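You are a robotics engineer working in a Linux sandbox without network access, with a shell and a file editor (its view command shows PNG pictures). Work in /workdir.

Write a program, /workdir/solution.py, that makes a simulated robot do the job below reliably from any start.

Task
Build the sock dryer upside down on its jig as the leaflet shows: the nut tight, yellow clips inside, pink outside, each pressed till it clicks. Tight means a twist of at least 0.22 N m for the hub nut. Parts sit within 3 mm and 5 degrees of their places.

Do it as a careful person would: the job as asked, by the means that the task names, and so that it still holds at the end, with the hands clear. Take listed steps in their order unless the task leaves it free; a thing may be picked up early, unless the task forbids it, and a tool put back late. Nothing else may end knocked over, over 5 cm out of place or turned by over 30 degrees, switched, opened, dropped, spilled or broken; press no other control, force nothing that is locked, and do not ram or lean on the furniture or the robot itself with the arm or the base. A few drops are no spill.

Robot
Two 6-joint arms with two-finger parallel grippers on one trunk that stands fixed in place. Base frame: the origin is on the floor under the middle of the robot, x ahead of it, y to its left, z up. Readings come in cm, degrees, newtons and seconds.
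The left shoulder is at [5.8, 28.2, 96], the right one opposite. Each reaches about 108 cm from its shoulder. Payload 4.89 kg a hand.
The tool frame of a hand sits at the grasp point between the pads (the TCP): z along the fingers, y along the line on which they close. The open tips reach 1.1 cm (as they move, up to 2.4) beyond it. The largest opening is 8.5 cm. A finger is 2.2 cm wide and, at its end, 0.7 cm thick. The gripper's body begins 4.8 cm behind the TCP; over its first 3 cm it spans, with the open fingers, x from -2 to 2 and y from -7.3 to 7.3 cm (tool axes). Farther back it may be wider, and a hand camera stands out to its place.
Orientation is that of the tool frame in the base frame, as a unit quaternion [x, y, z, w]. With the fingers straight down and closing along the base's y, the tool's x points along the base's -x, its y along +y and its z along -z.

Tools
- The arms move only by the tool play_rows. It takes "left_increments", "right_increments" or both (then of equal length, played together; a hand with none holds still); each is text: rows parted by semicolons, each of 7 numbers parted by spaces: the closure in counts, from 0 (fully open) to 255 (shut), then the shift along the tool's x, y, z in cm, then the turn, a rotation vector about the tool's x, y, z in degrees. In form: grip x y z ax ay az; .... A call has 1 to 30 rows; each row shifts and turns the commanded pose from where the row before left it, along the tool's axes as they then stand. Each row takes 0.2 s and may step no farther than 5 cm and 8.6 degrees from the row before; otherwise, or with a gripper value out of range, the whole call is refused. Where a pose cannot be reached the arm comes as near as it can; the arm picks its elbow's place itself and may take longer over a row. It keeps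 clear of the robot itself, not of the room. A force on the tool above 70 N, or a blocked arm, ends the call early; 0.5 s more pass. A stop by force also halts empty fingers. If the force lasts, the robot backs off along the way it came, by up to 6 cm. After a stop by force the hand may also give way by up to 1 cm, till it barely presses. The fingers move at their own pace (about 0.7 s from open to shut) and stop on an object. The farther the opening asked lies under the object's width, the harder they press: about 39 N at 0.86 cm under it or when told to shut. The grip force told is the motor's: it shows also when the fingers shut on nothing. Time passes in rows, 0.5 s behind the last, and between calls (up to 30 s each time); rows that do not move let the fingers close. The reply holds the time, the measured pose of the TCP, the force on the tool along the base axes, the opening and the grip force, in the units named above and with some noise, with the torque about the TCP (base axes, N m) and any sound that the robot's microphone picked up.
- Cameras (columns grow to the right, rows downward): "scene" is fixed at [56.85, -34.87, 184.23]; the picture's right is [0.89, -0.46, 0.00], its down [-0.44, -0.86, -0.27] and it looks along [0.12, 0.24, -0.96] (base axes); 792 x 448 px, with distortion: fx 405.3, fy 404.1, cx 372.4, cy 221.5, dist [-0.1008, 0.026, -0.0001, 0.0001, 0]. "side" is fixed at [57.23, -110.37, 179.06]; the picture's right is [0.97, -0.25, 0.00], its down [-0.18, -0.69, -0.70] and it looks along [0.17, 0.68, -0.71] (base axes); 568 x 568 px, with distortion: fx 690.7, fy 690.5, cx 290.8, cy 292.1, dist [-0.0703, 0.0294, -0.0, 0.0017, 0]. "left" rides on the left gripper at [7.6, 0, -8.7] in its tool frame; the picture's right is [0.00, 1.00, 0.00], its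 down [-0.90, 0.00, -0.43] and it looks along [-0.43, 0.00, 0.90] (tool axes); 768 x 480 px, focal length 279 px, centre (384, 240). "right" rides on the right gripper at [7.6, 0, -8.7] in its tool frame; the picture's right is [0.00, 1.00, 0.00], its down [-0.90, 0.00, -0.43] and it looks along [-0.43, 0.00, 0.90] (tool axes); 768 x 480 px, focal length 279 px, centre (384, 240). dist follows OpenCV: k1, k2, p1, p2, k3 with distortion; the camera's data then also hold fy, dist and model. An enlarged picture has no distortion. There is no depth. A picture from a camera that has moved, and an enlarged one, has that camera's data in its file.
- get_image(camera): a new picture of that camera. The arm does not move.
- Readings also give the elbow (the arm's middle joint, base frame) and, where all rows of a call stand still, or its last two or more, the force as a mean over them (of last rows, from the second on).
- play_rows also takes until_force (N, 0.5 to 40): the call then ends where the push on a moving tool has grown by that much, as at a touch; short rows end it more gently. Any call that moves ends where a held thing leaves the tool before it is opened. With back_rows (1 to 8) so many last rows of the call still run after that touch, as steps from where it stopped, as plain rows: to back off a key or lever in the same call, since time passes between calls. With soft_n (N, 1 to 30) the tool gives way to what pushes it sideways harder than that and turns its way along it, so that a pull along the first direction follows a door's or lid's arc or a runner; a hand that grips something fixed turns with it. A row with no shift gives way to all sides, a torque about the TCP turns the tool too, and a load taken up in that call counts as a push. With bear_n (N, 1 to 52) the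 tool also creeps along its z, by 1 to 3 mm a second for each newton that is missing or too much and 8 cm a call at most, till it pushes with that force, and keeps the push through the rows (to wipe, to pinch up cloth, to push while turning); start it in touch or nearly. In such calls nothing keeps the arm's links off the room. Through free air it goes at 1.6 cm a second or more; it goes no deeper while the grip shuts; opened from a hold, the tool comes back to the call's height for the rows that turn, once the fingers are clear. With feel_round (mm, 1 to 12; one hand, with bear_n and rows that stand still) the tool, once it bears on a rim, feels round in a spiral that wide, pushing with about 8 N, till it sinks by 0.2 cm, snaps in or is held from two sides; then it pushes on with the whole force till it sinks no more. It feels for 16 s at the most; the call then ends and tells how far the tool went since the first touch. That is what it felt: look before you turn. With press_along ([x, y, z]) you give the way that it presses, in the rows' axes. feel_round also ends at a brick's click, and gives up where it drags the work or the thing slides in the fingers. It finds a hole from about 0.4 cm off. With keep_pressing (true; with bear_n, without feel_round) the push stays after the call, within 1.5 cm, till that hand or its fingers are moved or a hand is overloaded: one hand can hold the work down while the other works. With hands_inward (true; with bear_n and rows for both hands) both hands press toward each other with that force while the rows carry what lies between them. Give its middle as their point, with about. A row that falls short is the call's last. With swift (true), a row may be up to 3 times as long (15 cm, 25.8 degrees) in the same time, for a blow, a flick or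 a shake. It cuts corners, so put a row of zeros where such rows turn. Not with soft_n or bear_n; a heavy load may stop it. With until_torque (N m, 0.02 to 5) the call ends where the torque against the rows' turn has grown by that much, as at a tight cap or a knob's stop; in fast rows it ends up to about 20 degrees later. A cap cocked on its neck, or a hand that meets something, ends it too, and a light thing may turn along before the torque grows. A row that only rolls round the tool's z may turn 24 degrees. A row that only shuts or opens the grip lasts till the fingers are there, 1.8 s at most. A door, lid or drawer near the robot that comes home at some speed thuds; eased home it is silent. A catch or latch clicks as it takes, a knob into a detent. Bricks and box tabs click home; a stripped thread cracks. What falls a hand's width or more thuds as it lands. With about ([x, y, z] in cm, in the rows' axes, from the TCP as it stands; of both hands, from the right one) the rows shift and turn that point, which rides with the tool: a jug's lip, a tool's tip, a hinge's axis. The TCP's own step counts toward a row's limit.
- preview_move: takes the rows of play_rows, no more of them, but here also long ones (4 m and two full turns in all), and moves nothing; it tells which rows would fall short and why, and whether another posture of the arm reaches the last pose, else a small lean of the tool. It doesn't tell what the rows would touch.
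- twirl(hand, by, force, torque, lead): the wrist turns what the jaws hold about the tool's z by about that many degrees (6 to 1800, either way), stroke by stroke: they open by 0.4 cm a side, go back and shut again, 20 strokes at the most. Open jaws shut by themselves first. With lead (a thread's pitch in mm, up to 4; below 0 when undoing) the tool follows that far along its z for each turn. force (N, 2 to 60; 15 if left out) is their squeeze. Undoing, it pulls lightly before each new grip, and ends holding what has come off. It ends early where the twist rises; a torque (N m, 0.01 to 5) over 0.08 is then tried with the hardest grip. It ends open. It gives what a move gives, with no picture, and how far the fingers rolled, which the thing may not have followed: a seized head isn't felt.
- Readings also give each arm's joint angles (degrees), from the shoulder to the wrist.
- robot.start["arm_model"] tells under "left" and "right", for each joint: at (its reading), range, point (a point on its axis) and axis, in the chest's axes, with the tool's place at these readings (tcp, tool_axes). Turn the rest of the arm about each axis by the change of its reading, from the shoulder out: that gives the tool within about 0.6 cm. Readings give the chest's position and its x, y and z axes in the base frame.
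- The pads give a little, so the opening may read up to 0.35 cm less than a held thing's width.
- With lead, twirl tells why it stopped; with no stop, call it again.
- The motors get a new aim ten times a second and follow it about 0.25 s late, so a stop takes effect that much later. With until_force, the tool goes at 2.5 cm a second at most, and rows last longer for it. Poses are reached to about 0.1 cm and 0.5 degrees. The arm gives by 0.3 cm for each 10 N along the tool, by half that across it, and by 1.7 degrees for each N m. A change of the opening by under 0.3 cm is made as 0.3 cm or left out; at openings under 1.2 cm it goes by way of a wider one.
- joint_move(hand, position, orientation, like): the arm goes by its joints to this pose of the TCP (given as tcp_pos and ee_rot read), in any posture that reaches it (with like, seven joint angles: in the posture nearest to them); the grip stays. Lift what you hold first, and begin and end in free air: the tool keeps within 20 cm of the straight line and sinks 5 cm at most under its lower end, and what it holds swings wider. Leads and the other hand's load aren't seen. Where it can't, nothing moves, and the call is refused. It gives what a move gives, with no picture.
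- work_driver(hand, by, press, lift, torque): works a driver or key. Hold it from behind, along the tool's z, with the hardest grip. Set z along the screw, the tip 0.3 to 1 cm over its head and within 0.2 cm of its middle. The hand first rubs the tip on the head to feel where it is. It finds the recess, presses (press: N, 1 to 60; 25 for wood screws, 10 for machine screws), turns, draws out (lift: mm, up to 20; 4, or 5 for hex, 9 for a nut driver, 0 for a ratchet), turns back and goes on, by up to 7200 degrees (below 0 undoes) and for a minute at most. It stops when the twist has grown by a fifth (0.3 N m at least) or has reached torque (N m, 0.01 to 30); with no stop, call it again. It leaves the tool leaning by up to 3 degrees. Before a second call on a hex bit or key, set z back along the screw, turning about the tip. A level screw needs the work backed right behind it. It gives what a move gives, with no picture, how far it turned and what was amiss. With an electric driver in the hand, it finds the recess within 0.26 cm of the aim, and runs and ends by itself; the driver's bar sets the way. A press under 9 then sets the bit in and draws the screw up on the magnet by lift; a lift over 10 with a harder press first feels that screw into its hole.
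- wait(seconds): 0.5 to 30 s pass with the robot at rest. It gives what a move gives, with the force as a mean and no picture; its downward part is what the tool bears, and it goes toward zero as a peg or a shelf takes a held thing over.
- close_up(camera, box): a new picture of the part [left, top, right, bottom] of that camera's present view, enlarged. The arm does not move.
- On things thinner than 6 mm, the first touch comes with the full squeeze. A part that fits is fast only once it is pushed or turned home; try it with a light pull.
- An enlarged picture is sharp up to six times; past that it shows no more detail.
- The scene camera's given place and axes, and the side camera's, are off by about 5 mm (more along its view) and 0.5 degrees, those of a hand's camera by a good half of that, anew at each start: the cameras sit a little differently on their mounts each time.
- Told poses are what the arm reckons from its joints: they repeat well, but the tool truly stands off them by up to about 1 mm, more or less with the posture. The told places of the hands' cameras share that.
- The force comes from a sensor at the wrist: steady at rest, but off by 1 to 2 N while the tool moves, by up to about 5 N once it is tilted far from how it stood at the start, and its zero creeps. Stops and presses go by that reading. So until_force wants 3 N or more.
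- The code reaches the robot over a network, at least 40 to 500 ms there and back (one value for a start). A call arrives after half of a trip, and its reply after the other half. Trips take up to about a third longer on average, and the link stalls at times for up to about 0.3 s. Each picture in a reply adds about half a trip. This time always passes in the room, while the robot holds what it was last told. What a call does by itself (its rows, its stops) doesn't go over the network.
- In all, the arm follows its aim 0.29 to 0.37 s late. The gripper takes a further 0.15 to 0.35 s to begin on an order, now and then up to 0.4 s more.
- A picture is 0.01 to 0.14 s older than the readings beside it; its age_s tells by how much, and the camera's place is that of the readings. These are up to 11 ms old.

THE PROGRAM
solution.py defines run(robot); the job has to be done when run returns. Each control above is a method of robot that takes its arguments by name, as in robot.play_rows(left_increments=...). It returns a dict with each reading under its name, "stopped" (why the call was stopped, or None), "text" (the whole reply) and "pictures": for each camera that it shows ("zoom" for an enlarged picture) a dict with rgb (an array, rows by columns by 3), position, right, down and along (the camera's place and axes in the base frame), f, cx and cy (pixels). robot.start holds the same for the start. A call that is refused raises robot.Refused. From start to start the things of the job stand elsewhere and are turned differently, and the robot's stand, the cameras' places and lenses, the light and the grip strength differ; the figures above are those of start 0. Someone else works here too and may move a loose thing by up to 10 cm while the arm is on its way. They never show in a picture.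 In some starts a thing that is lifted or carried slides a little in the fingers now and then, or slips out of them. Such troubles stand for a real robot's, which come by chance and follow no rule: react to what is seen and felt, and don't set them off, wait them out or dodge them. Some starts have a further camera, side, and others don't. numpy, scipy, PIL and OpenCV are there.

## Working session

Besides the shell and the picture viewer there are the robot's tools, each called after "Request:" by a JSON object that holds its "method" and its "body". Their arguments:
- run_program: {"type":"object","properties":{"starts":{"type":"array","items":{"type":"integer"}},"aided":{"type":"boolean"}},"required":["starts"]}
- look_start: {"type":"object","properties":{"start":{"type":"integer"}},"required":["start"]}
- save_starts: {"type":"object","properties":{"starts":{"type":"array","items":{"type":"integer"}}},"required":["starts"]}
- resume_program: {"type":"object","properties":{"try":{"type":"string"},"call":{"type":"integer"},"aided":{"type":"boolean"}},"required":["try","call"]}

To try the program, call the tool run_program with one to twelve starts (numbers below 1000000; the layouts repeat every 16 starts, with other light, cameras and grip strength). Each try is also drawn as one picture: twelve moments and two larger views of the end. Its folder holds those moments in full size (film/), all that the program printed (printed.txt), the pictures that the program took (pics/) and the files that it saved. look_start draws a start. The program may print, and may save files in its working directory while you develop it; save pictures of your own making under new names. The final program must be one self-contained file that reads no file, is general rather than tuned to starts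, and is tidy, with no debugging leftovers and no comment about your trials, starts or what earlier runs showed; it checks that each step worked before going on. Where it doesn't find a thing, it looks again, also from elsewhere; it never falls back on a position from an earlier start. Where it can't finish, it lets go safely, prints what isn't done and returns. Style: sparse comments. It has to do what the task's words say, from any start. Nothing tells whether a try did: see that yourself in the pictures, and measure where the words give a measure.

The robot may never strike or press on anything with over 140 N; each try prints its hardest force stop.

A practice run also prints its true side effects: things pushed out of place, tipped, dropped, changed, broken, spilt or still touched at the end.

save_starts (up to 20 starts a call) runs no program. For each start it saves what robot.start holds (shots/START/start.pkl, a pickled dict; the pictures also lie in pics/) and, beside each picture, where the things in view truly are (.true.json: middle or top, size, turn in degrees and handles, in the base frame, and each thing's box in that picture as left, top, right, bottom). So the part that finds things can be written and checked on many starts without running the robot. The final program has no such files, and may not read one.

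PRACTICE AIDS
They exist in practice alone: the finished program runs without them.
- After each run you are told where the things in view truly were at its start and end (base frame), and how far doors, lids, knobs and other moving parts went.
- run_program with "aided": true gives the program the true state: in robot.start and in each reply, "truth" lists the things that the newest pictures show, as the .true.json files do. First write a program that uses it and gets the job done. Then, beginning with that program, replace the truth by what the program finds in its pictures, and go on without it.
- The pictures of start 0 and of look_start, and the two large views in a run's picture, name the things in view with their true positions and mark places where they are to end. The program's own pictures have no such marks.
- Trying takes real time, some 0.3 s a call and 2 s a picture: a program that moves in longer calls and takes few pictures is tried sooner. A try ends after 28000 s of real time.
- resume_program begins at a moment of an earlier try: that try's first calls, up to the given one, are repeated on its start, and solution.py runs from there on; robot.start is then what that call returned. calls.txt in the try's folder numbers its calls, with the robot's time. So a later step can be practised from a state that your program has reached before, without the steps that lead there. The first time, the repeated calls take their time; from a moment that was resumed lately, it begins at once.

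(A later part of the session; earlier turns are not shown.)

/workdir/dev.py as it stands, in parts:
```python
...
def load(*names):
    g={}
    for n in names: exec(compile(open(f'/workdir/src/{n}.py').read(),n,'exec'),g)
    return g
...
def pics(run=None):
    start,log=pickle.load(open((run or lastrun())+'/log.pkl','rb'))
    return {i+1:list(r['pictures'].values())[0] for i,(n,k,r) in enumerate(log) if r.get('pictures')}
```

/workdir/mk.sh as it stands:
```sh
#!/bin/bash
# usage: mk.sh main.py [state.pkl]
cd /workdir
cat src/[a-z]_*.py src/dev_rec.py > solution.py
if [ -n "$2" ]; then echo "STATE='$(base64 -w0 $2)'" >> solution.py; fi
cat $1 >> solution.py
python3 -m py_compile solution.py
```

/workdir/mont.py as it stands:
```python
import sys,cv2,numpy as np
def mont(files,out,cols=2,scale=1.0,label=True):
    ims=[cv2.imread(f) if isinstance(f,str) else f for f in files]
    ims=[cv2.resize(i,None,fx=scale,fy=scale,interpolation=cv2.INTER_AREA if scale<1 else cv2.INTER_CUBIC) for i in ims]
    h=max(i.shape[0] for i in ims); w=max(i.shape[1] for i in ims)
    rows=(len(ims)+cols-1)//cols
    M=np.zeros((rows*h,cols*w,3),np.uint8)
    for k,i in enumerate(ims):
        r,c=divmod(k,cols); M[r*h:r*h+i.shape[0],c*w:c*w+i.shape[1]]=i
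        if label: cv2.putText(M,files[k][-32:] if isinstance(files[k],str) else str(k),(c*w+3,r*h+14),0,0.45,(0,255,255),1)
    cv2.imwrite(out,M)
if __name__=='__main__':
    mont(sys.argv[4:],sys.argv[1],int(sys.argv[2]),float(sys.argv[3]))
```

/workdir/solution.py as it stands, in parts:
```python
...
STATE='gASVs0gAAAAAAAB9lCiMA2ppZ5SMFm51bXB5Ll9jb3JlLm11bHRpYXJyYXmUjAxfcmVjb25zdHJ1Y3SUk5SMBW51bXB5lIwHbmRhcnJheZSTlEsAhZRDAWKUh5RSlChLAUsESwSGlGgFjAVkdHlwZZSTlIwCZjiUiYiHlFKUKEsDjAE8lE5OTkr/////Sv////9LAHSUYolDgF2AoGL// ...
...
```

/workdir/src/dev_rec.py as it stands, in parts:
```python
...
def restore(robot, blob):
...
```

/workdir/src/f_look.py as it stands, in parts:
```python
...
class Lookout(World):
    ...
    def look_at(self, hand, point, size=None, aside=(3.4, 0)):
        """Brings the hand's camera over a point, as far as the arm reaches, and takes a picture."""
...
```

View /workdir/v/a.png

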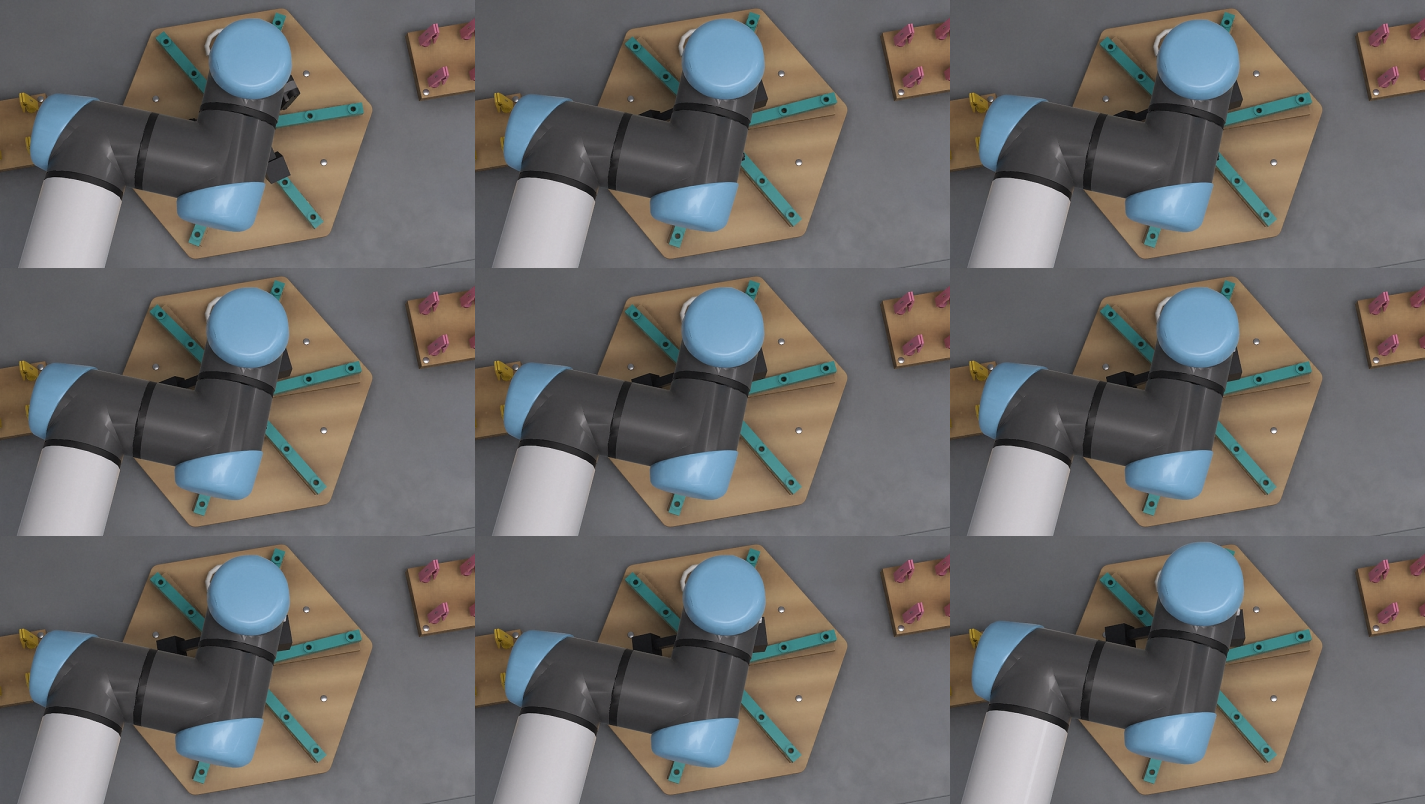

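```bash
cd /workdir; python3 - <<'F'
from dev import *
from mont import mont
for run in ('runs/019_start9','runs/020_start2'):
    start,log=pickle.load(open(run+'/log.pkl','rb'))
    print([x['yaw'] for n,k,r in log if n=='close_up' and k['camera']=='scene' for x in r['truth'] if 'nut' in x['name']])
start,log=pickle.load(open('runs/020_start4/log.pkl','rb'))
P=pics('runs/020_start4')
ks=[k for k in P if k>187][:4]
for k in [47,53]+ks[:1]: print(k,[(x['centre'],x['yaw'],x['tilt']) for x in log[k-1][2]['truth'] if 'arm' in x['name']])
mont([np.ascontiguousarray(P[k]['rgb'][...,::-1]) for k in [55,57,59]+ks[1:]],'v/a.png',3,.66,label=False)
F
grep -B3 -A12 "#187" runs/020_start4/log.txt | cut -c1-200
```

```text
[-48.0, -47.0, -47.0, -48.0, -48.0, -47.0, -48.0]
[142.0, 142.0, 142.0, 142.0, 142.0, 142.0, 142.0, 142.0]
47 [([70.2, 23.4, 74.7], 69.0, 0), ([70.6, 5.4, 76.3], 150.0, 0), ([93.5, 43.3, 74.7], -8.0, 0), ([83.5, -17.9, 74.7], -159.0, 0), ([73.3, 39.7, 74.7], 74.0, 0), ([68.5, -42.5, 74.7], 95.0, 0)]
53 [([70.2, 23.4, 74.7], 69.0, 0), ([70.6, 5.4, 76.3], 150.0, 0), ([93.5, 43.3, 74.7], -8.0, 0), ([83.5, -17.9, 74.7], -159.0, 0), ([73.3, 39.7, 74.7], 74.0, 0), ([67.8, -42.6, 74.7], 101.0, 90)]
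190 [([78.3, 9.8, 76.3], 90.0, 0), ([70.6, 5.4, 76.3], 150.0, 0), ([93.5, 43.3, 74.7], -8.0, 0), ([78.2, -7.8, 76.3], -90.0, 0), ([73.5, 39.6, 74.7], 72.0, 0), ([67.8, -42.6, 74.7], 101.0, 90)]
   #185 close_up left
measure arm [ 0.022  0.016  0.013 -0.003  0.001  0.001] 1.0 134 T:est-true [ 0.12 -0.01  0.  ] yaw -0.2 tilt 0.0/0
   #186 play_ l t 323.0 [72.64, 37.33, 76.53] F [-0.3, -0.7, -0.1] M [0.12, -0.04, 0.01] w 1.4 47.1  
   #187 play_ l t 324.2 [72.66, 37.31, 78.02] F [-0.4, -0.2, -0.3] M [0.02, -0.05, -0.03] w 0.0 37.7  ['stopped in row 2 (left hand): the held thing left the tool; the commanded pose is now the measur
TROUBLE the arm didn't come up
   #188 wait r t 325.2 [40.21, -38.07, 103.99] F [0.0, -1.0, 0.2] M [0.15, -0.01, 0.0] w 2.36 0.0 {'seconds': 0.5} 
checkpoint 188
   #189 play_ l t 328.9 [76.71, 39.61, 89.05] F [0.2, -0.7, 0.8] M [0.09, 0.02, -0.01] w 2.4 0.1  
   #190 get_image left
spots arm [73.358 39.689 74.   ] [array([73.464, 39.689, 75.5  ])]
   #191 play_ l t 330.8 [82.5, 39.35, 90.47] F [-0.4, -0.1, 0.6] M [0.02, -0.07, -0.01] w 2.4 0.0  
   #192 close_up left
   #193 play_ l t 332.4 [75.13, 31.65, 90.52] F [0.8, 0.1, 0.4] M [0.01, 0.12, 0.0] w 2.4 0.2  
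   #194 close_up left
   #195 play_ l t 334.4 [75.8, 47.7, 90.44] F [0.5, 0.0, 0.3] M [0.01, 0.07, -0.01] w 2.4 0.1  
   #196 close_up left
```

View /workdir/v/a.png

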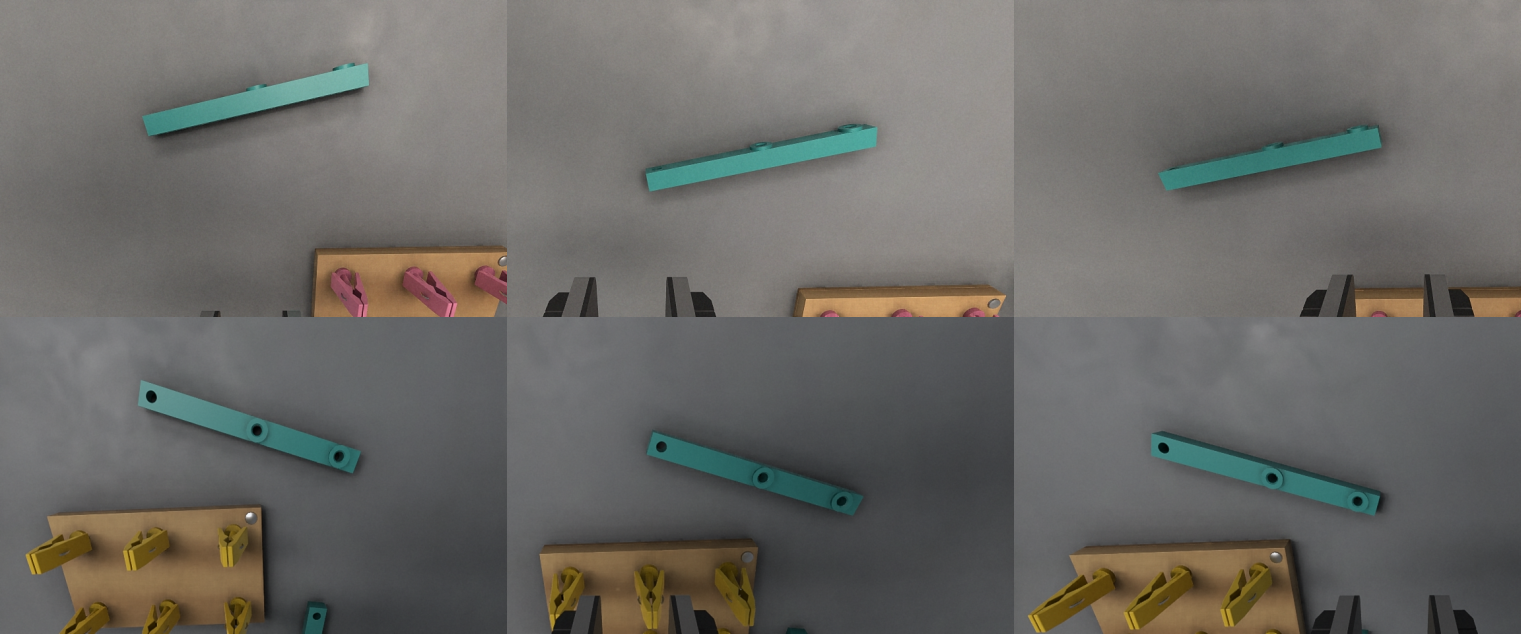

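```bash
cd /workdir; cat > t3.py <<'F'
def main(robot):
    job=restore(robot,STATE)
    hand=job.hands[1];spot=np.array([67.8,-42.6,74.7])
    for aside in ((16,0),(-4,0),(9,0)):
        job.look_at(hand,spot,16,aside)
F
./mk.sh t3.py runs/020_start4/state_51.pkl
```

```text
(no output)
```

Request:
{"method": "resume_program", "body": {"try": "runs/020_start4", "call": 51, "aided": true}}

```text
start 4: the program ran to its end; ended at 98 s after 7 calls; force stops 0; side effects: none; picture: runs/022_start4/film.png
truly, at the start (base frame, cm): dryer arm middle [70.2, 23.4, 74.7], turned 69.0 degrees; dryer arm middle [64.2, -24.6, 74.7], turned -71.0 degrees; dryer arm middle [93.5, 43.3, 74.7], turned -8.0 degrees; dryer arm middle [83.5, -17.9, 74.7], turned -159.0 degrees; dryer arm middle [73.3, 39.7, 74.7], turned 74.0 degrees; dryer arm middle [68.5, -42.5, 74.7], turned 95.0 degrees; hub nut middle [106.8, 34.5, 75.2], turned -164.0 degrees; yellow sock clip middle [80.0, 38.0, 78.0], turned -90.0 degrees; yellow sock clip middle [80.0, 32.5, 78.0], turned -90.0 degrees; yellow sock clip middle [80.0, 27.0, 78.0], turned -90.0 degrees; yellow sock clip middle [85.6, 38.0, 78.0], turned -90.0 degrees; yellow sock clip middle [85.6, 32.5, 78.0], turned -90.0 degrees; yellow sock clip middle [85.6, 27.0, 78.0], turned -90.0 degrees; pink sock clip middle [80.0, -25.0, 78.0], turned -90.0 degrees; pink sock clip middle [80.0, -30.5, 78.0], turned -90.0 degrees; pink sock clip middle [80.0, -36.0, 78.0], turned -90.0 degrees
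truly, at the end (base frame, cm): dryer arm middle [70.2, 23.4, 74.7], turned 69.0 degrees; dryer arm middle [70.6, 5.4, 76.3], turned 150.0 degrees; dryer arm middle [93.5, 43.3, 74.7], turned -8.0 degrees; dryer arm middle [83.5, -17.9, 74.7], turned -159.0 degrees; dryer arm middle [73.3, 39.7, 74.7], turned 74.0 degrees; dryer arm middle [67.8, -42.6, 74.7], turned 101.0 degrees; hub nut middle [106.8, 34.5, 75.2], turned -164.0 degrees; yellow sock clip middle [80.0, 38.0, 78.0], turned -90.0 degrees; yellow sock clip middle [80.0, 32.5, 78.0], turned -90.0 degrees; yellow sock clip middle [80.0, 27.0, 78.0], turned -90.0 degrees; yellow sock clip middle [85.6, 38.0, 78.0], turned -90.0 degrees; yellow sock clip middle [85.6, 32.5, 78.0], turned -90.0 degrees; yellow sock clip middle [85.6, 27.0, 78.0], turned -90.0 degrees; pink sock clip middle [80.0, -25.0, 78.0], turned -90.0 degrees; pink sock clip middle [80.0, -30.5, 78.0], turned -90.0 degrees; pink sock clip middle [80.0, -36.0, 78.0], turned -90.0 degrees
```

```bash
cd /workdir; python3 - <<'F'
from dev import *
from mont import mont
P=list(pics().values())[1:]
mont([np.ascontiguousarray(p['rgb'][...,::-1]) for p in P[:2]],'v/a.png',2,1,label=False)
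F
```

```text
(no output)
```

View /workdir/v/a.png

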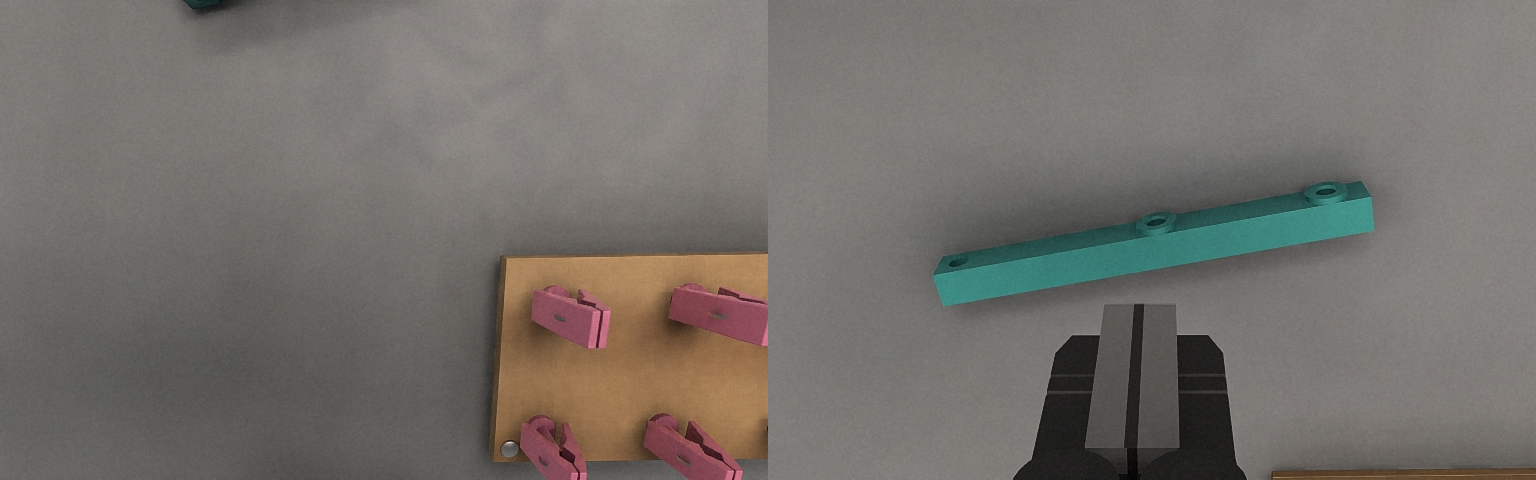

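```bash
cd /workdir; ls; wc -l src/*.py; cat mk.sh; cat t1.py t2.py; cat src/a_core.py
```

```text
__pycache__
cal0.py
dev.py
ed.py
fitclip.py
hk.py
kin0.py
last.sh
lf.py
lib0.py
mk.sh
mont.py
pics
pl.py
runs
shots
show.py
sm.sh
solution.py
src
src_bak1
src_bak2
start0
sv.py
t0.py
t1.py
t2.py
t3.py
td.py
tn.py
tri.py
ty.py
v
  291 src/a_core.py
  109 src/b_parts.py
  186 src/b_search.py
  185 src/c_hand.py
  144 src/d_room.py
   61 src/dev_rec.py
  112 src/e_world.py
  265 src/f_look.py
  336 src/g_job.py
 1689 total
#!/bin/bash
# usage: mk.sh main.py [state.pkl]
cd /workdir
cat src/[a-z]_*.py src/dev_rec.py > solution.py
if [ -n "$2" ]; then echo "STATE='$(base64 -w0 $2)'" >> solution.py; fi
cat $1 >> solution.py
python3 -m py_compile solution.py
def main(robot):
    job=Job(robot)
    job.find_fixtures();checkpoint(job)
    job.build()
    print("done")
def main(robot):
    job=restore(robot,STATE)
    job.build()
"""Builds the sock dryer on its jig: six arms, the hub nut, the yellow clips, the pink clips.

Lengths are in cm and angles in degrees. A pose is a 4x4 matrix in the base frame.
"""
import cv2
import numpy as np
from scipy import ndimage
from scipy.spatial import ConvexHull
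from scipy.spatial.transform import Rotation

UP = np.array([0.0, 0.0, 1.0])


# ---------------------------------------------------------------- poses

def rot(vector):
    return cv2.Rodrigues(np.radians(np.asarray(vector, float)))[0]


def pose(position=(0, 0, 0), turn=(0, 0, 0)):
    T = np.eye(4)
    T[:3, :3] = rot(turn) if np.ndim(turn) == 1 else turn
    T[:3, 3] = position
    return T


def flat(x, y, z, yaw=0.0):
    return pose((x, y, z), (0, 0, yaw))


def inv(T):
    return pose(-T[:3, :3].T @ T[:3, 3], T[:3, :3].T)


def apply(T, points):
    return np.asarray(points, float) @ T[:3, :3].T + T[:3, 3]


def shifted(T, step):
    return pose(T[:3, 3] + step, T[:3, :3])


def raised(T, height):
    return shifted(T, height * UP)


def turn_between(A, B):
    """Rotation vector from A to B in A's axes."""
    return Rotation.from_matrix(A[:3, :3].T @ B[:3, :3]).as_rotvec(degrees=True)


def distance(A, B):
    return float(np.linalg.norm(A[:3, 3] - B[:3, 3]))


def yaw_of(T):
    return float(np.degrees(np.arctan2(T[1, 0], T[0, 0])))


def lean_of(T):
    return float(np.degrees(np.arccos(np.clip(T[2, 2], -1, 1))))


def wrap(angle):
    return (angle + 180.0) % 360.0 - 180.0


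def heading(yaw):
    return np.array([np.cos(np.radians(yaw)), np.sin(np.radians(yaw)), 0.0])


def tool(position, yaw=0.0, tilt=0.0, roll=0.0):
    """Fingers down, the camera looking along yaw; tilt swings the fingertips that way."""
    turn = rot((0, 0, yaw)) @ rot((roll, 0, 0)) @ rot((0, -tilt, 0)) @ np.diag([-1.0, 1.0, -1.0])
    return pose(position, turn)


# ---------------------------------------------------------------- pictures

class View:
    """A picture with its camera; `told` is the camera's pose as the robot gives it."""

    def __init__(self, picture, correction=None):
        self.rgb = np.asarray(picture["rgb"], np.float32)
        self.smooth = cv2.GaussianBlur(self.rgb, (0, 0), 0.8)
        axes = np.array([picture["right"], picture["down"], picture["along"]], float).T
        self.told = pose(picture["position"], Rotation.from_matrix(axes).as_matrix())
        self.camera = self.told if correction is None else self.told @ correction
        self.focal = np.array([picture["f"], picture.get("fy", picture["f"])], float)
        self.centre = np.array([picture["cx"], picture["cy"]], float) - 0.5
        self.dist = picture.get("dist")
        self.size = np.array(self.rgb.shape[1::-1])
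        self.hidden = np.zeros(self.rgb.shape[:2], np.uint8)

    def pixels(self, local):
        """Pixels of points given in the camera's frame."""
        xy = local[..., :2] / np.maximum(local[..., 2:], 0.5)
        if self.dist is not None:
            k1, k2, p1, p2, k3 = self.dist
            x, y = xy[..., 0], xy[..., 1]
            r2 = np.minimum(x * x + y * y, 2.0)
            gain = 1 + r2 * (k1 + r2 * (k2 + r2 * k3))
            xy = np.stack([x * gain + 2 * p1 * x * y + p2 * (r2 + 2 * x * x),
                           y * gain + p1 * (r2 + 2 * y * y) + 2 * p2 * x * y], -1)
        return xy * self.focal + self.centre

    def project(self, points):
        return self.pixels(apply(inv(self.camera), points))

    def hide(self, corners):
        """Leaves out what a convex body with these corners covers."""
        cv2.fillConvexPoly(self.hidden, cv2.convexHull(self.project(corners).astype(np.int32)), 1)

    def shows(self, uv, margin=0):
        cell = np.clip(uv, margin, self.size - 1 - margin)
        return np.all(cell == uv, -1) & (self.hidden[cell[..., 1].astype(int), cell[..., 0].astype(int)] == 0)

    def sample(self, uv):
        grid = np.asarray(uv, np.float32)
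        rows = grid.reshape(-1, grid.shape[-2], 2)
        values = cv2.remap(self.smooth, rows[..., 0], rows[..., 1], cv2.INTER_LINEAR,
                           borderMode=cv2.BORDER_REPLICATE)
        return values.reshape(grid.shape[:-1] + (3,))


# Colour weights that fall across an edge, from a part's face outward.
LIGHT = (0.33, 0.34, 0.33)
TEAL = (-1.0, 0.5, 0.5)
WOOD = (1.0, 0.0, -1.0)
WHITE = (-0.5, 0.0, 1.0)
YELLOW = (0.25, 0.25, -1.0)
PINK = (0.45, -1.0, 0.35)


class Edges:
    """Sample points along a part's edges, in the part's frame.

    A point counts where the face `front` looks toward the camera and the face `back` away.
    """

    def __init__(self):
        self.rows = []

    def line(self, a, b, outward, colour, front=None, back=None, spacing=0.25, tag=0):
        a, b = np.array(a, float), np.array(b, float)
        length = np.linalg.norm(b - a)
        count = max(2, int(length / spacing + 0.37))
        for share in (np.arange(count) + 0.5) / count:
            self.point(a + share * (b - a), (b - a) / length, outward, colour, front, back, tag)

    def point(self, at, tangent, outward, colour, front=None, back=None, tag=0):
        faces = [np.zeros(3) if face is None else face for face in (front, back)]
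        self.rows.append(np.concatenate([at, tangent, outward, colour, *faces, [tag]]))

    def circle(self, centre, radius, colour, sign=1, count=24, tag=0):
        for angle in np.arange(count) * 360.0 / count:
            out = heading(angle)
            self.point(centre + radius * out, heading(angle + 90), sign * out, colour, tag=tag)

    def wall(self, a, b, out, depth, colour, spacing=0.25, tag=0):
        """The rim a-b of a top face and the foot of the wall below it."""
        a, b, out = np.array(a, float), np.array(b, float), np.array(out, float)
        self.line(a, b, out, colour, back=out, spacing=spacing, tag=tag)
        self.line(a, b, out, LIGHT, front=out, spacing=spacing, tag=tag)
        if depth:
            self.line(a - depth * UP, b - depth * UP, out, colour, front=out, spacing=2 * spacing, tag=tag)

    def table(self):
        return np.array(self.rows)


def find_edges(view, local, edges, reach):
    """Searches across each edge point, `local` being the part's pose in the camera's frame.

    Returns the rows of the points in view, the pixels found, the normals and the contrasts.
    """
    turn = local[:3, :3]
    points = apply(local, edges[:, 0:3])
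    uv = view.pixels(points)
    front = np.sum(edges[:, 12:15] @ turn.T * points, 1)
    back = np.sum(edges[:, 15:18] @ turn.T * points, 1)
    rows = np.flatnonzero(view.shows(uv, 4) & (front <= 0) & (back >= 0) & (points[:, 2] > 2))
    if not len(rows):
        return rows, np.zeros((0, 2)), np.zeros((0, 2)), np.zeros(0)
    edges, points, uv = edges[rows], points[rows], uv[rows]
    along = view.pixels(points + 0.01 * edges[:, 3:6] @ turn.T) - uv
    along /= np.linalg.norm(along, axis=1, keepdims=True) + 1e-9
    normal = along[:, ::-1] * [1, -1]
    out = view.pixels(points + 0.01 * edges[:, 6:9] @ turn.T) - uv
    normal *= np.where(np.sum(normal * out, 1) < 0, -1, 1)[:, None]

    scale = view.focal[0] / np.median(points[:, 2])
    span = float(np.clip(reach * scale, 2.0, 70.0))
    offsets = np.arange(-np.ceil(span) - 2, np.ceil(span) + 2.25, 0.5)
    line = uv[:, None] + offsets[None, :, None] * normal[:, None]
    spread = np.clip(0.04 * scale, 0.7, 3.0)
    colours = sum(view.sample(line + k * spread * along[:, None]) for k in (-2, -1, 0, 1, 2)) / 5
    profile = np.einsum("nkc,nc->nk", colours, edges[:, 9:12])
    fall = profile[:, :-4] - profile[:, 4:]
    offsets = offsets[2:-2]
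    peak = (fall[:, 1:-1] >= fall[:, :-2]) & (fall[:, 1:-1] > fall[:, 2:])
    best = np.argmax(peak * fall[:, 1:-1] * np.exp(-0.7 * (offsets[1:-1] / span) ** 2), 1) + 1
    index = np.arange(len(rows))
    low, top, high = fall[index, best - 1], fall[index, best], fall[index, best + 1]
    fine = np.clip(0.25 * (high - low) / np.maximum(2 * top - low - high, 1e-6), -0.5, 0.5)
    found = uv + (offsets[best] + fine)[:, None] * normal
    return rows, found, normal, top * peak[index, best - 1]


class Fit:
    """Fits parameters to edges. Each item is (view, edges, x -> the part's pose in that camera)."""

    def __init__(self, items, start, spread, reaches=(0.5, 0.25, 0.12, 0.06)):
        start, spread = np.array(start, float), np.array(spread, float)
        self.items, self.x = items, start.copy()
        for reach in reaches:
            self.match(reach)
            for step in range(5):
                errors = self.errors(self.x)
                slopes = np.stack([(self.errors(self.x + 1e-3 * unit) - errors) / 1e-3
                                   for unit in np.eye(len(start))], 1)
                limit = np.maximum(0.6, self.scales * reach * 0.6 ** (step + 1))
                weights = self.weights / (1 + (errors / limit) ** 2) ** 2 / np.maximum(limit, 1.0) ** 2
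                normal = slopes.T @ (slopes * weights[:, None]) + np.diag(spread ** -2.0)
                pull = slopes.T @ (weights * errors) + (self.x - start) / spread ** 2
                self.x = self.x - np.linalg.solve(normal, pull)
        self.residuals = self.errors(self.x)
        self.good = (self.weights > 0) & (np.abs(self.residuals) < np.maximum(0.8, 0.025 * self.scales))
        self.sigma = np.sqrt(np.diag(np.linalg.inv(normal)))

    def match(self, reach):
        self.matches, weights, scales, tags, owners = [], [], [], [], []
        for number, (view, edges, place) in enumerate(self.items):
            local = place(self.x)
            rows, found, normal, contrast = find_edges(view, local, edges, reach)
            self.matches.append((edges[rows, :3], found, normal))
            weights.append(np.clip(contrast / 12.0, 0, 1) ** 2 * (contrast > 2.5))
            scales.append(view.focal[0] / apply(local, edges[rows, :3])[:, 2])
            tags.append(edges[rows, 18])
            owners.append(np.full(len(rows), number))
        self.weights, self.scales = np.concatenate(weights), np.concatenate(scales)
        self.tags, self.owners = np.concatenate(tags), np.concatenate(owners)

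    def errors(self, x):
        return np.concatenate([np.sum((view.pixels(apply(place(x), points)) - found) * normal, 1)
                               for (view, _, place), (points, found, normal) in zip(self.items, self.matches)])

    def share(self, *tags):
        """The share of the points in view (with one of these tags) that lie on an edge."""
        chosen = np.isin(self.tags, tags) if tags else np.ones(len(self.tags), bool)
        return float(self.good[chosen].mean()) if chosen.sum() >= 4 else 0.0


class Solid:
    """A part of one colour, made of convex pieces, for fitting its outline from any side."""

    def __init__(self, *pieces, spacing=0.15):
        self.planes, rows = [], []
        for number, corners in enumerate(pieces):
            hull = ConvexHull(corners)
            self.planes.append(hull.equations)
            for face, neighbours in enumerate(hull.neighbors):
                for corner, other in enumerate(neighbours):
                    front, back = hull.equations[face, :3], hull.equations[other, :3]
                    if front @ back < 0.9999:
                        edges = Edges()
                        a, b = hull.points[np.delete(hull.simplices[face], corner)]
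                        edges.line(a, b, front + back, (0, 0, 0), front, back, spacing, tag=number)
                        rows += edges.rows
        self.table = np.array(rows)

    def outline(self, local, colour):
        """The edge points on the outline, `local` being the part's pose in the camera's frame."""
        eye = inv(local)[:3, 3]
        rays = self.table[:, :3] - eye
        keep = (np.sum(self.table[:, 12:15] * rays, 1) < 0) & (np.sum(self.table[:, 15:18] * rays, 1) > 0)
        table, rays = self.table[keep], rays[keep]
        keep = np.ones(len(table), bool)
        for number, planes in enumerate(self.planes):
            slope = rays @ planes[:, :3].T
            cross = (0.05 - planes[:, :3] @ eye - planes[:, 3]) / np.where(slope == 0, 1e-9, slope)
            covered = np.where(slope < 0, cross, -np.inf).max(1) < np.where(slope >= 0, cross, np.inf).min(1)
            keep &= ~covered | (table[:, 18] == number)
        table = table[keep]
        table[:, 9:12], table[:, 12:18] = colour, 0
        return table


def rings(*levels, count=12):
    """Corners of a round piece from (radius, height) pairs."""
    return [radius * heading(360.0 * (k + 0.5) / count) + height * UP for radius, height in levels for k in range(count)]
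```

```bash
cd /workdir; cat src/b_parts.py src/b_search.py
```

```text
# ---------------------------------------------------------------- the parts

TABLE = 74.0

# Jig: origin on the table under the hub's stud, x toward the middle of a side of its plate.
PLATE_HALF, PLATE_TOP, RIB_TOP = 15.4, 0.8, 1.6
HUB_RADIUS, HUB_TOP, STUD_RADIUS, STUD_TOP = 3.6, 2.72, 0.8, 4.07
PIN_CIRCLE = 2.3
SPOKES = (30, 90, 150, -150, -90, -30)
HOOK_MIDDLE, HOOK_RADIUS, HOOK_WIRE, HOOK_HEIGHT = 11.25, 2.33, 0.3, 1.22

# Arm: origin under its pin hole, x toward the sockets.
ARM_START, ARM_END, ARM_HALF, ARM_TOP, COLLAR_TOP = -0.75, 13.75, 0.7, 1.2, 1.4
ARM_MIDDLE = (ARM_START + ARM_END) / 2
SOCKET_AT = {"yellow": 6.85, "pink": 12.5}

# Nut: origin under its middle.
NUT_RADIUS, NUT_FLANGE, KNOB_RADIUS, NUT_TOP = 3.3, 0.4, 1.8, 2.4

# Clip: origin at the peg's tip, z toward the jaws, y across its flat faces.
CLIP_HALF, PEG_LENGTH, CLIP_TOP = 0.59, 1.0, 6.8
CLIP_OUTLINE = ((1.0, 1.82), (0.53, 5.5), (0.3, CLIP_TOP))

# Block that holds the clips: origin on the table under its middle, x along it.
BLOCK_HALF, BLOCK_TOP = (7.5, 4.6), 1.6
BLOCK_HOLES = [(x, y) for x in (-5.5, 0.0, 5.5) for y in (-2.8, 2.8)]

# Leaflet: origin at the middle of its foot, x toward its back.
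LEAFLET_HALF, LEAFLET_LENGTH, LEAFLET_LEAN = 21.15, 30.3, 30.0

COUNT = {"arm": 6, "nut": 1, "yellow": 6, "pink": 6}
NAME = {"arm": "arm", "nut": "hub nut", "yellow": "yellow clip", "pink": "pink clip"}
COLOUR = {"arm": "teal", "yellow": "yellow", "pink": "pink"}
OUTLINE, SLOT, RIB, PIN, END, HOLE, BORE = range(1, 8)
BODY, FLANGE, PEG = range(3)


def jig_edges():
    edges = Edges()
    for spoke in SPOKES:
        out, side = heading(spoke - 30), heading(spoke + 60)
        middle = PLATE_HALF * out + PLATE_TOP * UP
        edges.wall(middle - 7.3 * side, middle + 7.3 * side, out, 0, WOOD, spacing=0.6, tag=OUTLINE)
        out, side = heading(spoke), heading(spoke + 90)
        for sign in (1, -1):
            slot, rib = 0.8 * sign * side + HUB_TOP * UP, 0.68 * sign * side + RIB_TOP * UP
            edges.line(slot + 1.6 * out, slot + 3.3 * out, -sign * side, LIGHT, spacing=0.15, tag=SLOT)
            edges.line(rib + 5 * out, rib + 14 * out, sign * side, LIGHT, spacing=0.8, tag=RIB)
        edges.circle(PIN_CIRCLE * out + 2.64 * UP, 0.3, LIGHT, count=8, tag=PIN)
    edges.circle(3.97 * UP, STUD_RADIUS, LIGHT, count=16, tag=PIN)
    return edges.table()


def hook_edges():
    edges = Edges()
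    for start, end, y in ((4.6, 8.1, 0), (HOOK_MIDDLE - 0.5, HOOK_MIDDLE + 0.5, HOOK_RADIUS),
                          (HOOK_MIDDLE - 0.5, HOOK_MIDDLE + 0.5, -HOOK_RADIUS)):
        for sign in (1, -1):
            edges.line((start, y + sign * HOOK_WIRE, HOOK_HEIGHT), (end, y + sign * HOOK_WIRE, HOOK_HEIGHT),
                       (0, sign, 0), WHITE, spacing=0.15, tag=RIB)
    return edges.table()


def arm_edges():
    edges = Edges()
    for sign in (1, -1):
        side = np.array([0, sign * ARM_HALF, ARM_TOP])
        edges.wall(side + (ARM_START + 0.1, 0, 0), side + (ARM_END - 0.1, 0, 0), (0, sign, 0), ARM_TOP, TEAL, tag=OUTLINE)
    for x, sign in ((ARM_START, -1), (ARM_END, 1)):
        edges.wall((x, -0.6, ARM_TOP), (x, 0.6, ARM_TOP), (sign, 0, 0), ARM_TOP, TEAL, spacing=0.1, tag=END)
    edges.circle(ARM_TOP * UP, 0.325, LIGHT, sign=-1, count=20, tag=HOLE)
    for x in SOCKET_AT.values():
        edges.circle(np.array([x, 0, 1.3]), 0.31, LIGHT, sign=-1, count=20, tag=BORE)
    return edges.table()


def nut_edges():
    edges = Edges()
    corners = rings((NUT_RADIUS, NUT_FLANGE), count=32)
    for k, corner in enumerate(corners):
        edges.wall(corners[k - 1], corner, heading(k * 360 / 32), NUT_FLANGE, LIGHT, spacing=0.3, tag=OUTLINE)
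    return edges.table()


def block_edges():
    edges = Edges()
    x, y = BLOCK_HALF
    for sign in (1, -1):
        edges.wall((-x, sign * y, BLOCK_TOP), (x, sign * y, BLOCK_TOP), (0, sign, 0), BLOCK_TOP, WOOD, 0.5, OUTLINE)
        edges.wall((sign * x, -y, BLOCK_TOP), (sign * x, y, BLOCK_TOP), (sign, 0, 0), BLOCK_TOP, WOOD, 0.5, OUTLINE)
    return edges.table()


def leaflet_edges():
    edges = Edges()
    slope = rot((0, LEAFLET_LEAN, 0)) @ UP
    edges.line((0, -LEAFLET_HALF, 0), (0, LEAFLET_HALF, 0), -slope, LIGHT, spacing=1.0, tag=OUTLINE)
    for sign in (1, -1):
        corner = np.array([0, sign * LEAFLET_HALF, 0])
        edges.line(corner, corner + LEAFLET_LENGTH * slope, (0, sign, 0), LIGHT, spacing=1.0, tag=END)
    return edges.table()


JIG_EDGES, HOOK_EDGES, ARM_EDGES, NUT_EDGES = jig_edges(), hook_edges(), arm_edges(), nut_edges()
BLOCK_EDGES, LEAFLET_EDGES = block_edges(), leaflet_edges()
CLIP_SOLID = Solid([(i * half, k * CLIP_HALF, z) for half, z in CLIP_OUTLINE for i in (1, -1) for k in (1, -1)],
                   rings((0.65, PEG_LENGTH), (0.65, 1.3)), rings((0.215, 0), (0.295, 0.08), (0.295, PEG_LENGTH)))


# ---------------------------------------------------------------- searching the table

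WORK_MIDDLE, WORK_HALF = (85.0, 0.0), (42.0, 80.0)


def tint(rgb, name):
    """How much of the named colour each pixel has, from 0 to 1."""
    r, g, b = np.moveaxis(rgb, -1, 0)
    mean = (r + g + b) / 3 + 10
    if name == "white":
        return np.log(np.minimum(np.minimum(r, g), b) + 10)
    amount, low, high = {"teal": (np.minimum(g, b) - r - 0.7 * np.abs(b - g), 0.05, 0.3),
                         "wood": (r - b, 0.12, 0.35),
                         "yellow": (np.minimum(2 * g - r - b, 2 * (r - b)), 0.25, 0.5),
                         "pink": (r + b - 2 * g, 0.25, 0.55)}[name]
    return np.clip((amount / mean - low) / (high - low), 0, 1)


def hexagon(u, v):
    return np.max([np.abs(u * x + v * y) for x, y, _ in map(heading, (0, 60, 120))], 0) - PLATE_HALF


def rectangle(half_u, half_v):
    return lambda u, v: np.maximum(np.abs(u) - half_u, np.abs(v) - half_v)


class Overhead:
    """A picture redrawn as seen from above, on a level plane at the given height."""

    CELL = 0.25

    def __init__(self, view, height, middle=WORK_MIDDLE, half=WORK_HALF):
        axes = [np.arange(middle[k] - half[k], middle[k] + half[k], self.CELL) for k in (0, 1)]
        self.points = np.stack(np.meshgrid(*axes, [height], indexing="ij"), -1)[:, :, 0]
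        uv = view.project(self.points)
        self.seen = view.shows(uv) & (apply(inv(view.camera), self.points)[..., 2] > 2)
        self.rgb = view.sample(uv)

    def search(self, colour, shape, yaws, least, apart, inner=2.0, gap=0.4, outer=1.0):
        """Places (score, pose) where a shape has more of the colour than its surroundings, the best first.

        `shape` gives the distance outside its outline for coordinates along and across it.
        """
        amount = tint(self.rgb, colour).astype(np.float32)
        amount[~self.seen] = np.median(amount[self.seen]) if colour == "white" and self.seen.any() else 0
        grid = np.arange(-100, 101) * self.CELL
        x, y = np.meshgrid(grid, grid, indexing="ij")
        scores = []
        for yaw in yaws:
            c, s, _ = heading(yaw)
            outside = shape(c * x + s * y, c * y - s * x)
            rim, ring = (outside > -inner) & (outside < -0.1), (outside > gap) & (outside < gap + outer)
            size = int(np.abs(np.argwhere(ring) - 100).max())
            kernel = (rim / rim.sum() - ring / ring.sum())[100 - size:101 + size, 100 - size:101 + size]
            scores.append(cv2.filter2D(amount, -1, kernel.astype(np.float32), borderType=cv2.BORDER_REPLICATE))
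        best, turn, found = np.max(scores, 0), np.argmax(scores, 0), []
        while best.max() > least and len(found) < 30:
            cell = np.unravel_index(np.argmax(best), best.shape)
            place = flat(*self.points[cell][:2], TABLE, yaws[turn[cell]])
            found.append((float(best[cell]), place))
            local = apply(inv(place), self.points)
            best[shape(local[..., 0], local[..., 1]) < apart] = -1
        return found


LEVEL = (1, 1, 0.02, 0.05, 0.05, 5)
COARSE, FINE = (1.2, 0.6, 0.3, 0.15), (0.4, 0.2, 0.1, 0.06)


def fit_pose(views, edges, guess, spread=LEVEL, reaches=FINE, frame=None):
    """Fits a pose; `edges` is a table, or gives one for a pose in a camera's frame.

    `spread` tells how far the guess may be off along and round the axes of `frame`, or else its own.
    """
    frame = guess if frame is None else frame
    inner = inv(frame) @ guess
    items = [(view, edges(inv(view.camera) @ guess) if callable(edges) else edges,
              lambda x, outer=inv(view.camera) @ frame: outer @ pose(x[:3], x[3:]) @ inner) for view in views]
    fit = Fit(items, np.zeros(6), spread, reaches)
    return frame @ pose(fit.x[:3], fit.x[3:]) @ inner, fit


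def best_fit(views, kind, guesses, spread, frame_of):
    """Fits a part from each of some rough guesses, twice over, and gives the best pose with its fit."""
    fits = []
    for guess in guesses:
        for reaches in (COARSE, FINE):
            guess, fit = fit_pose(views, part_edges(kind), guess, spread, reaches, frame_of(guess))
        fits.append((guess, fit))
    return max(fits, key=lambda entry: entry[1].share(), default=(None, None))


def part_edges(kind, without=None):
    if kind in ("arm", "nut"):
        return ARM_EDGES if kind == "arm" else NUT_EDGES

    def outline(local):
        table = CLIP_SOLID.outline(local, YELLOW if kind == "yellow" else PINK)
        return table[table[:, 18] != without]

    return outline


def search_jig(view):
    found = Overhead(view, TABLE + PLATE_TOP).search("wood", hexagon, range(-30, 30, 3), 0.5, 10)
    return [place for _, place in found]


def search_blocks(view):
    found = Overhead(view, TABLE + BLOCK_TOP).search("wood", rectangle(*BLOCK_HALF), range(0, 180, 6), 0.55, 4, inner=5)
    return [place for _, place in found]


def search_leaflet(view):
    def foot(u, v):
        return np.maximum(np.where(u > 4, u, -u), np.abs(v) - LEAFLET_HALF)

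    found = Overhead(view, TABLE).search("white", foot, range(-45, 46, 3), 0.15, 4, inner=3)
    return [place for _, place in found]


def search_arms(view, height=TABLE, **region):
    plan = Overhead(view, height + 0.9, **region)
    found = plan.search("teal", rectangle(ARM_END - ARM_MIDDLE, ARM_HALF), range(0, 180, 3), 0.5, 0.6, gap=0.5, outer=2.0)
    return [(score, place @ flat(-ARM_MIDDLE, 0, height - TABLE)) for score, place in found]


def search_nuts(view, height=TABLE, **region):
    plan = Overhead(view, height + NUT_FLANGE, **region)
    found = plan.search("white", lambda u, v: np.hypot(u, v) - NUT_RADIUS, [0], 0.2, 3, inner=4, gap=0.7)
    return [(score, raised(place, height - TABLE)) for score, place in found]


def clip_shows(view, place, kind):
    """How much of a clip's colour there is where it would stand."""
    return tint(view.sample(view.project(apply(place, [(0, 0, z) for z in (2.5, 3.5, 4.5, 5.5)]))), kind).mean()


def search_spots(view, kind):
    """Points over the table where something may be such a part, however it lies."""
    if kind == "nut":
        return [place[:3, 3] for _, place in search_nuts(view)[:8]]
    plan = Overhead(view, TABLE + 1.5)
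    mask = ndimage.binary_opening((tint(plan.rgb, COLOUR[kind]) > 0.5) & plan.seen, np.ones((2, 2)))
    labels, count = ndimage.label(ndimage.binary_closing(mask, iterations=2))
    patches = sorted((plan.points[labels == k + 1] for k in range(count)), key=len, reverse=True)
    return [patch.mean(0) for patch in patches if 1.5 < len(patch) * plan.CELL ** 2 < 45]


def carve(views, kind, near):
    """The middle and the direction of the lump that has the part's colour in all views."""
    axes = [near[0] + np.arange(-12, 12, 0.3), near[1] + np.arange(-12, 12, 0.3), TABLE + np.arange(0, 9, 0.3)]
    points = np.stack(np.meshgrid(*axes, indexing="ij"), -1)
    seen, coloured = 0, 0
    for view in views:
        uv = view.project(points)
        seen += view.shows(uv).astype(int)
        coloured += view.shows(uv) & (tint(view.sample(uv), COLOUR[kind]) > 0.4)
    filled = (seen >= 2) & (coloured == seen)
    labels, count = ndimage.label(ndimage.binary_dilation(filled, iterations=2))
    lump = max((points[filled & (labels == k + 1)] for k in range(count)), key=len, default=[])
    if len(lump) < 40:
        return None, None
    middle = lump.mean(0)
    direction = np.linalg.svd(lump - middle, full_matrices=False)[2][0]
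    return middle + direction * np.mean(np.percentile((lump - middle) @ direction, (1, 99))), direction


def rough_poses(views, kind, near):
    if kind == "nut":
        return [place for height in (0, 1.4, 2.8)
                for _, place in search_nuts(views[0], TABLE + height, middle=near, half=(8, 8))[:2]]
    middle, direction = carve(views, kind, near)
    if middle is None:
        return []
    poses = []
    for along in (direction, -direction):
        yaw, slope = np.degrees([np.arctan2(along[1], along[0]), np.arcsin(along[2])])
        lying = flat(*middle, yaw) @ pose(turn=(0, -slope, 0))
        if kind == "arm":
            poses += [lying @ pose(turn=(roll, 0, 0)) @ flat(-ARM_MIDDLE, 0, -0.6) for roll in (0, 30, -30)]
        else:
            poses += [lying @ pose(turn=(0, 90, 0)) @ flat(0, 0, -CLIP_TOP / 2, roll) for roll in (0, 45, 90, 135)]
    return poses
```

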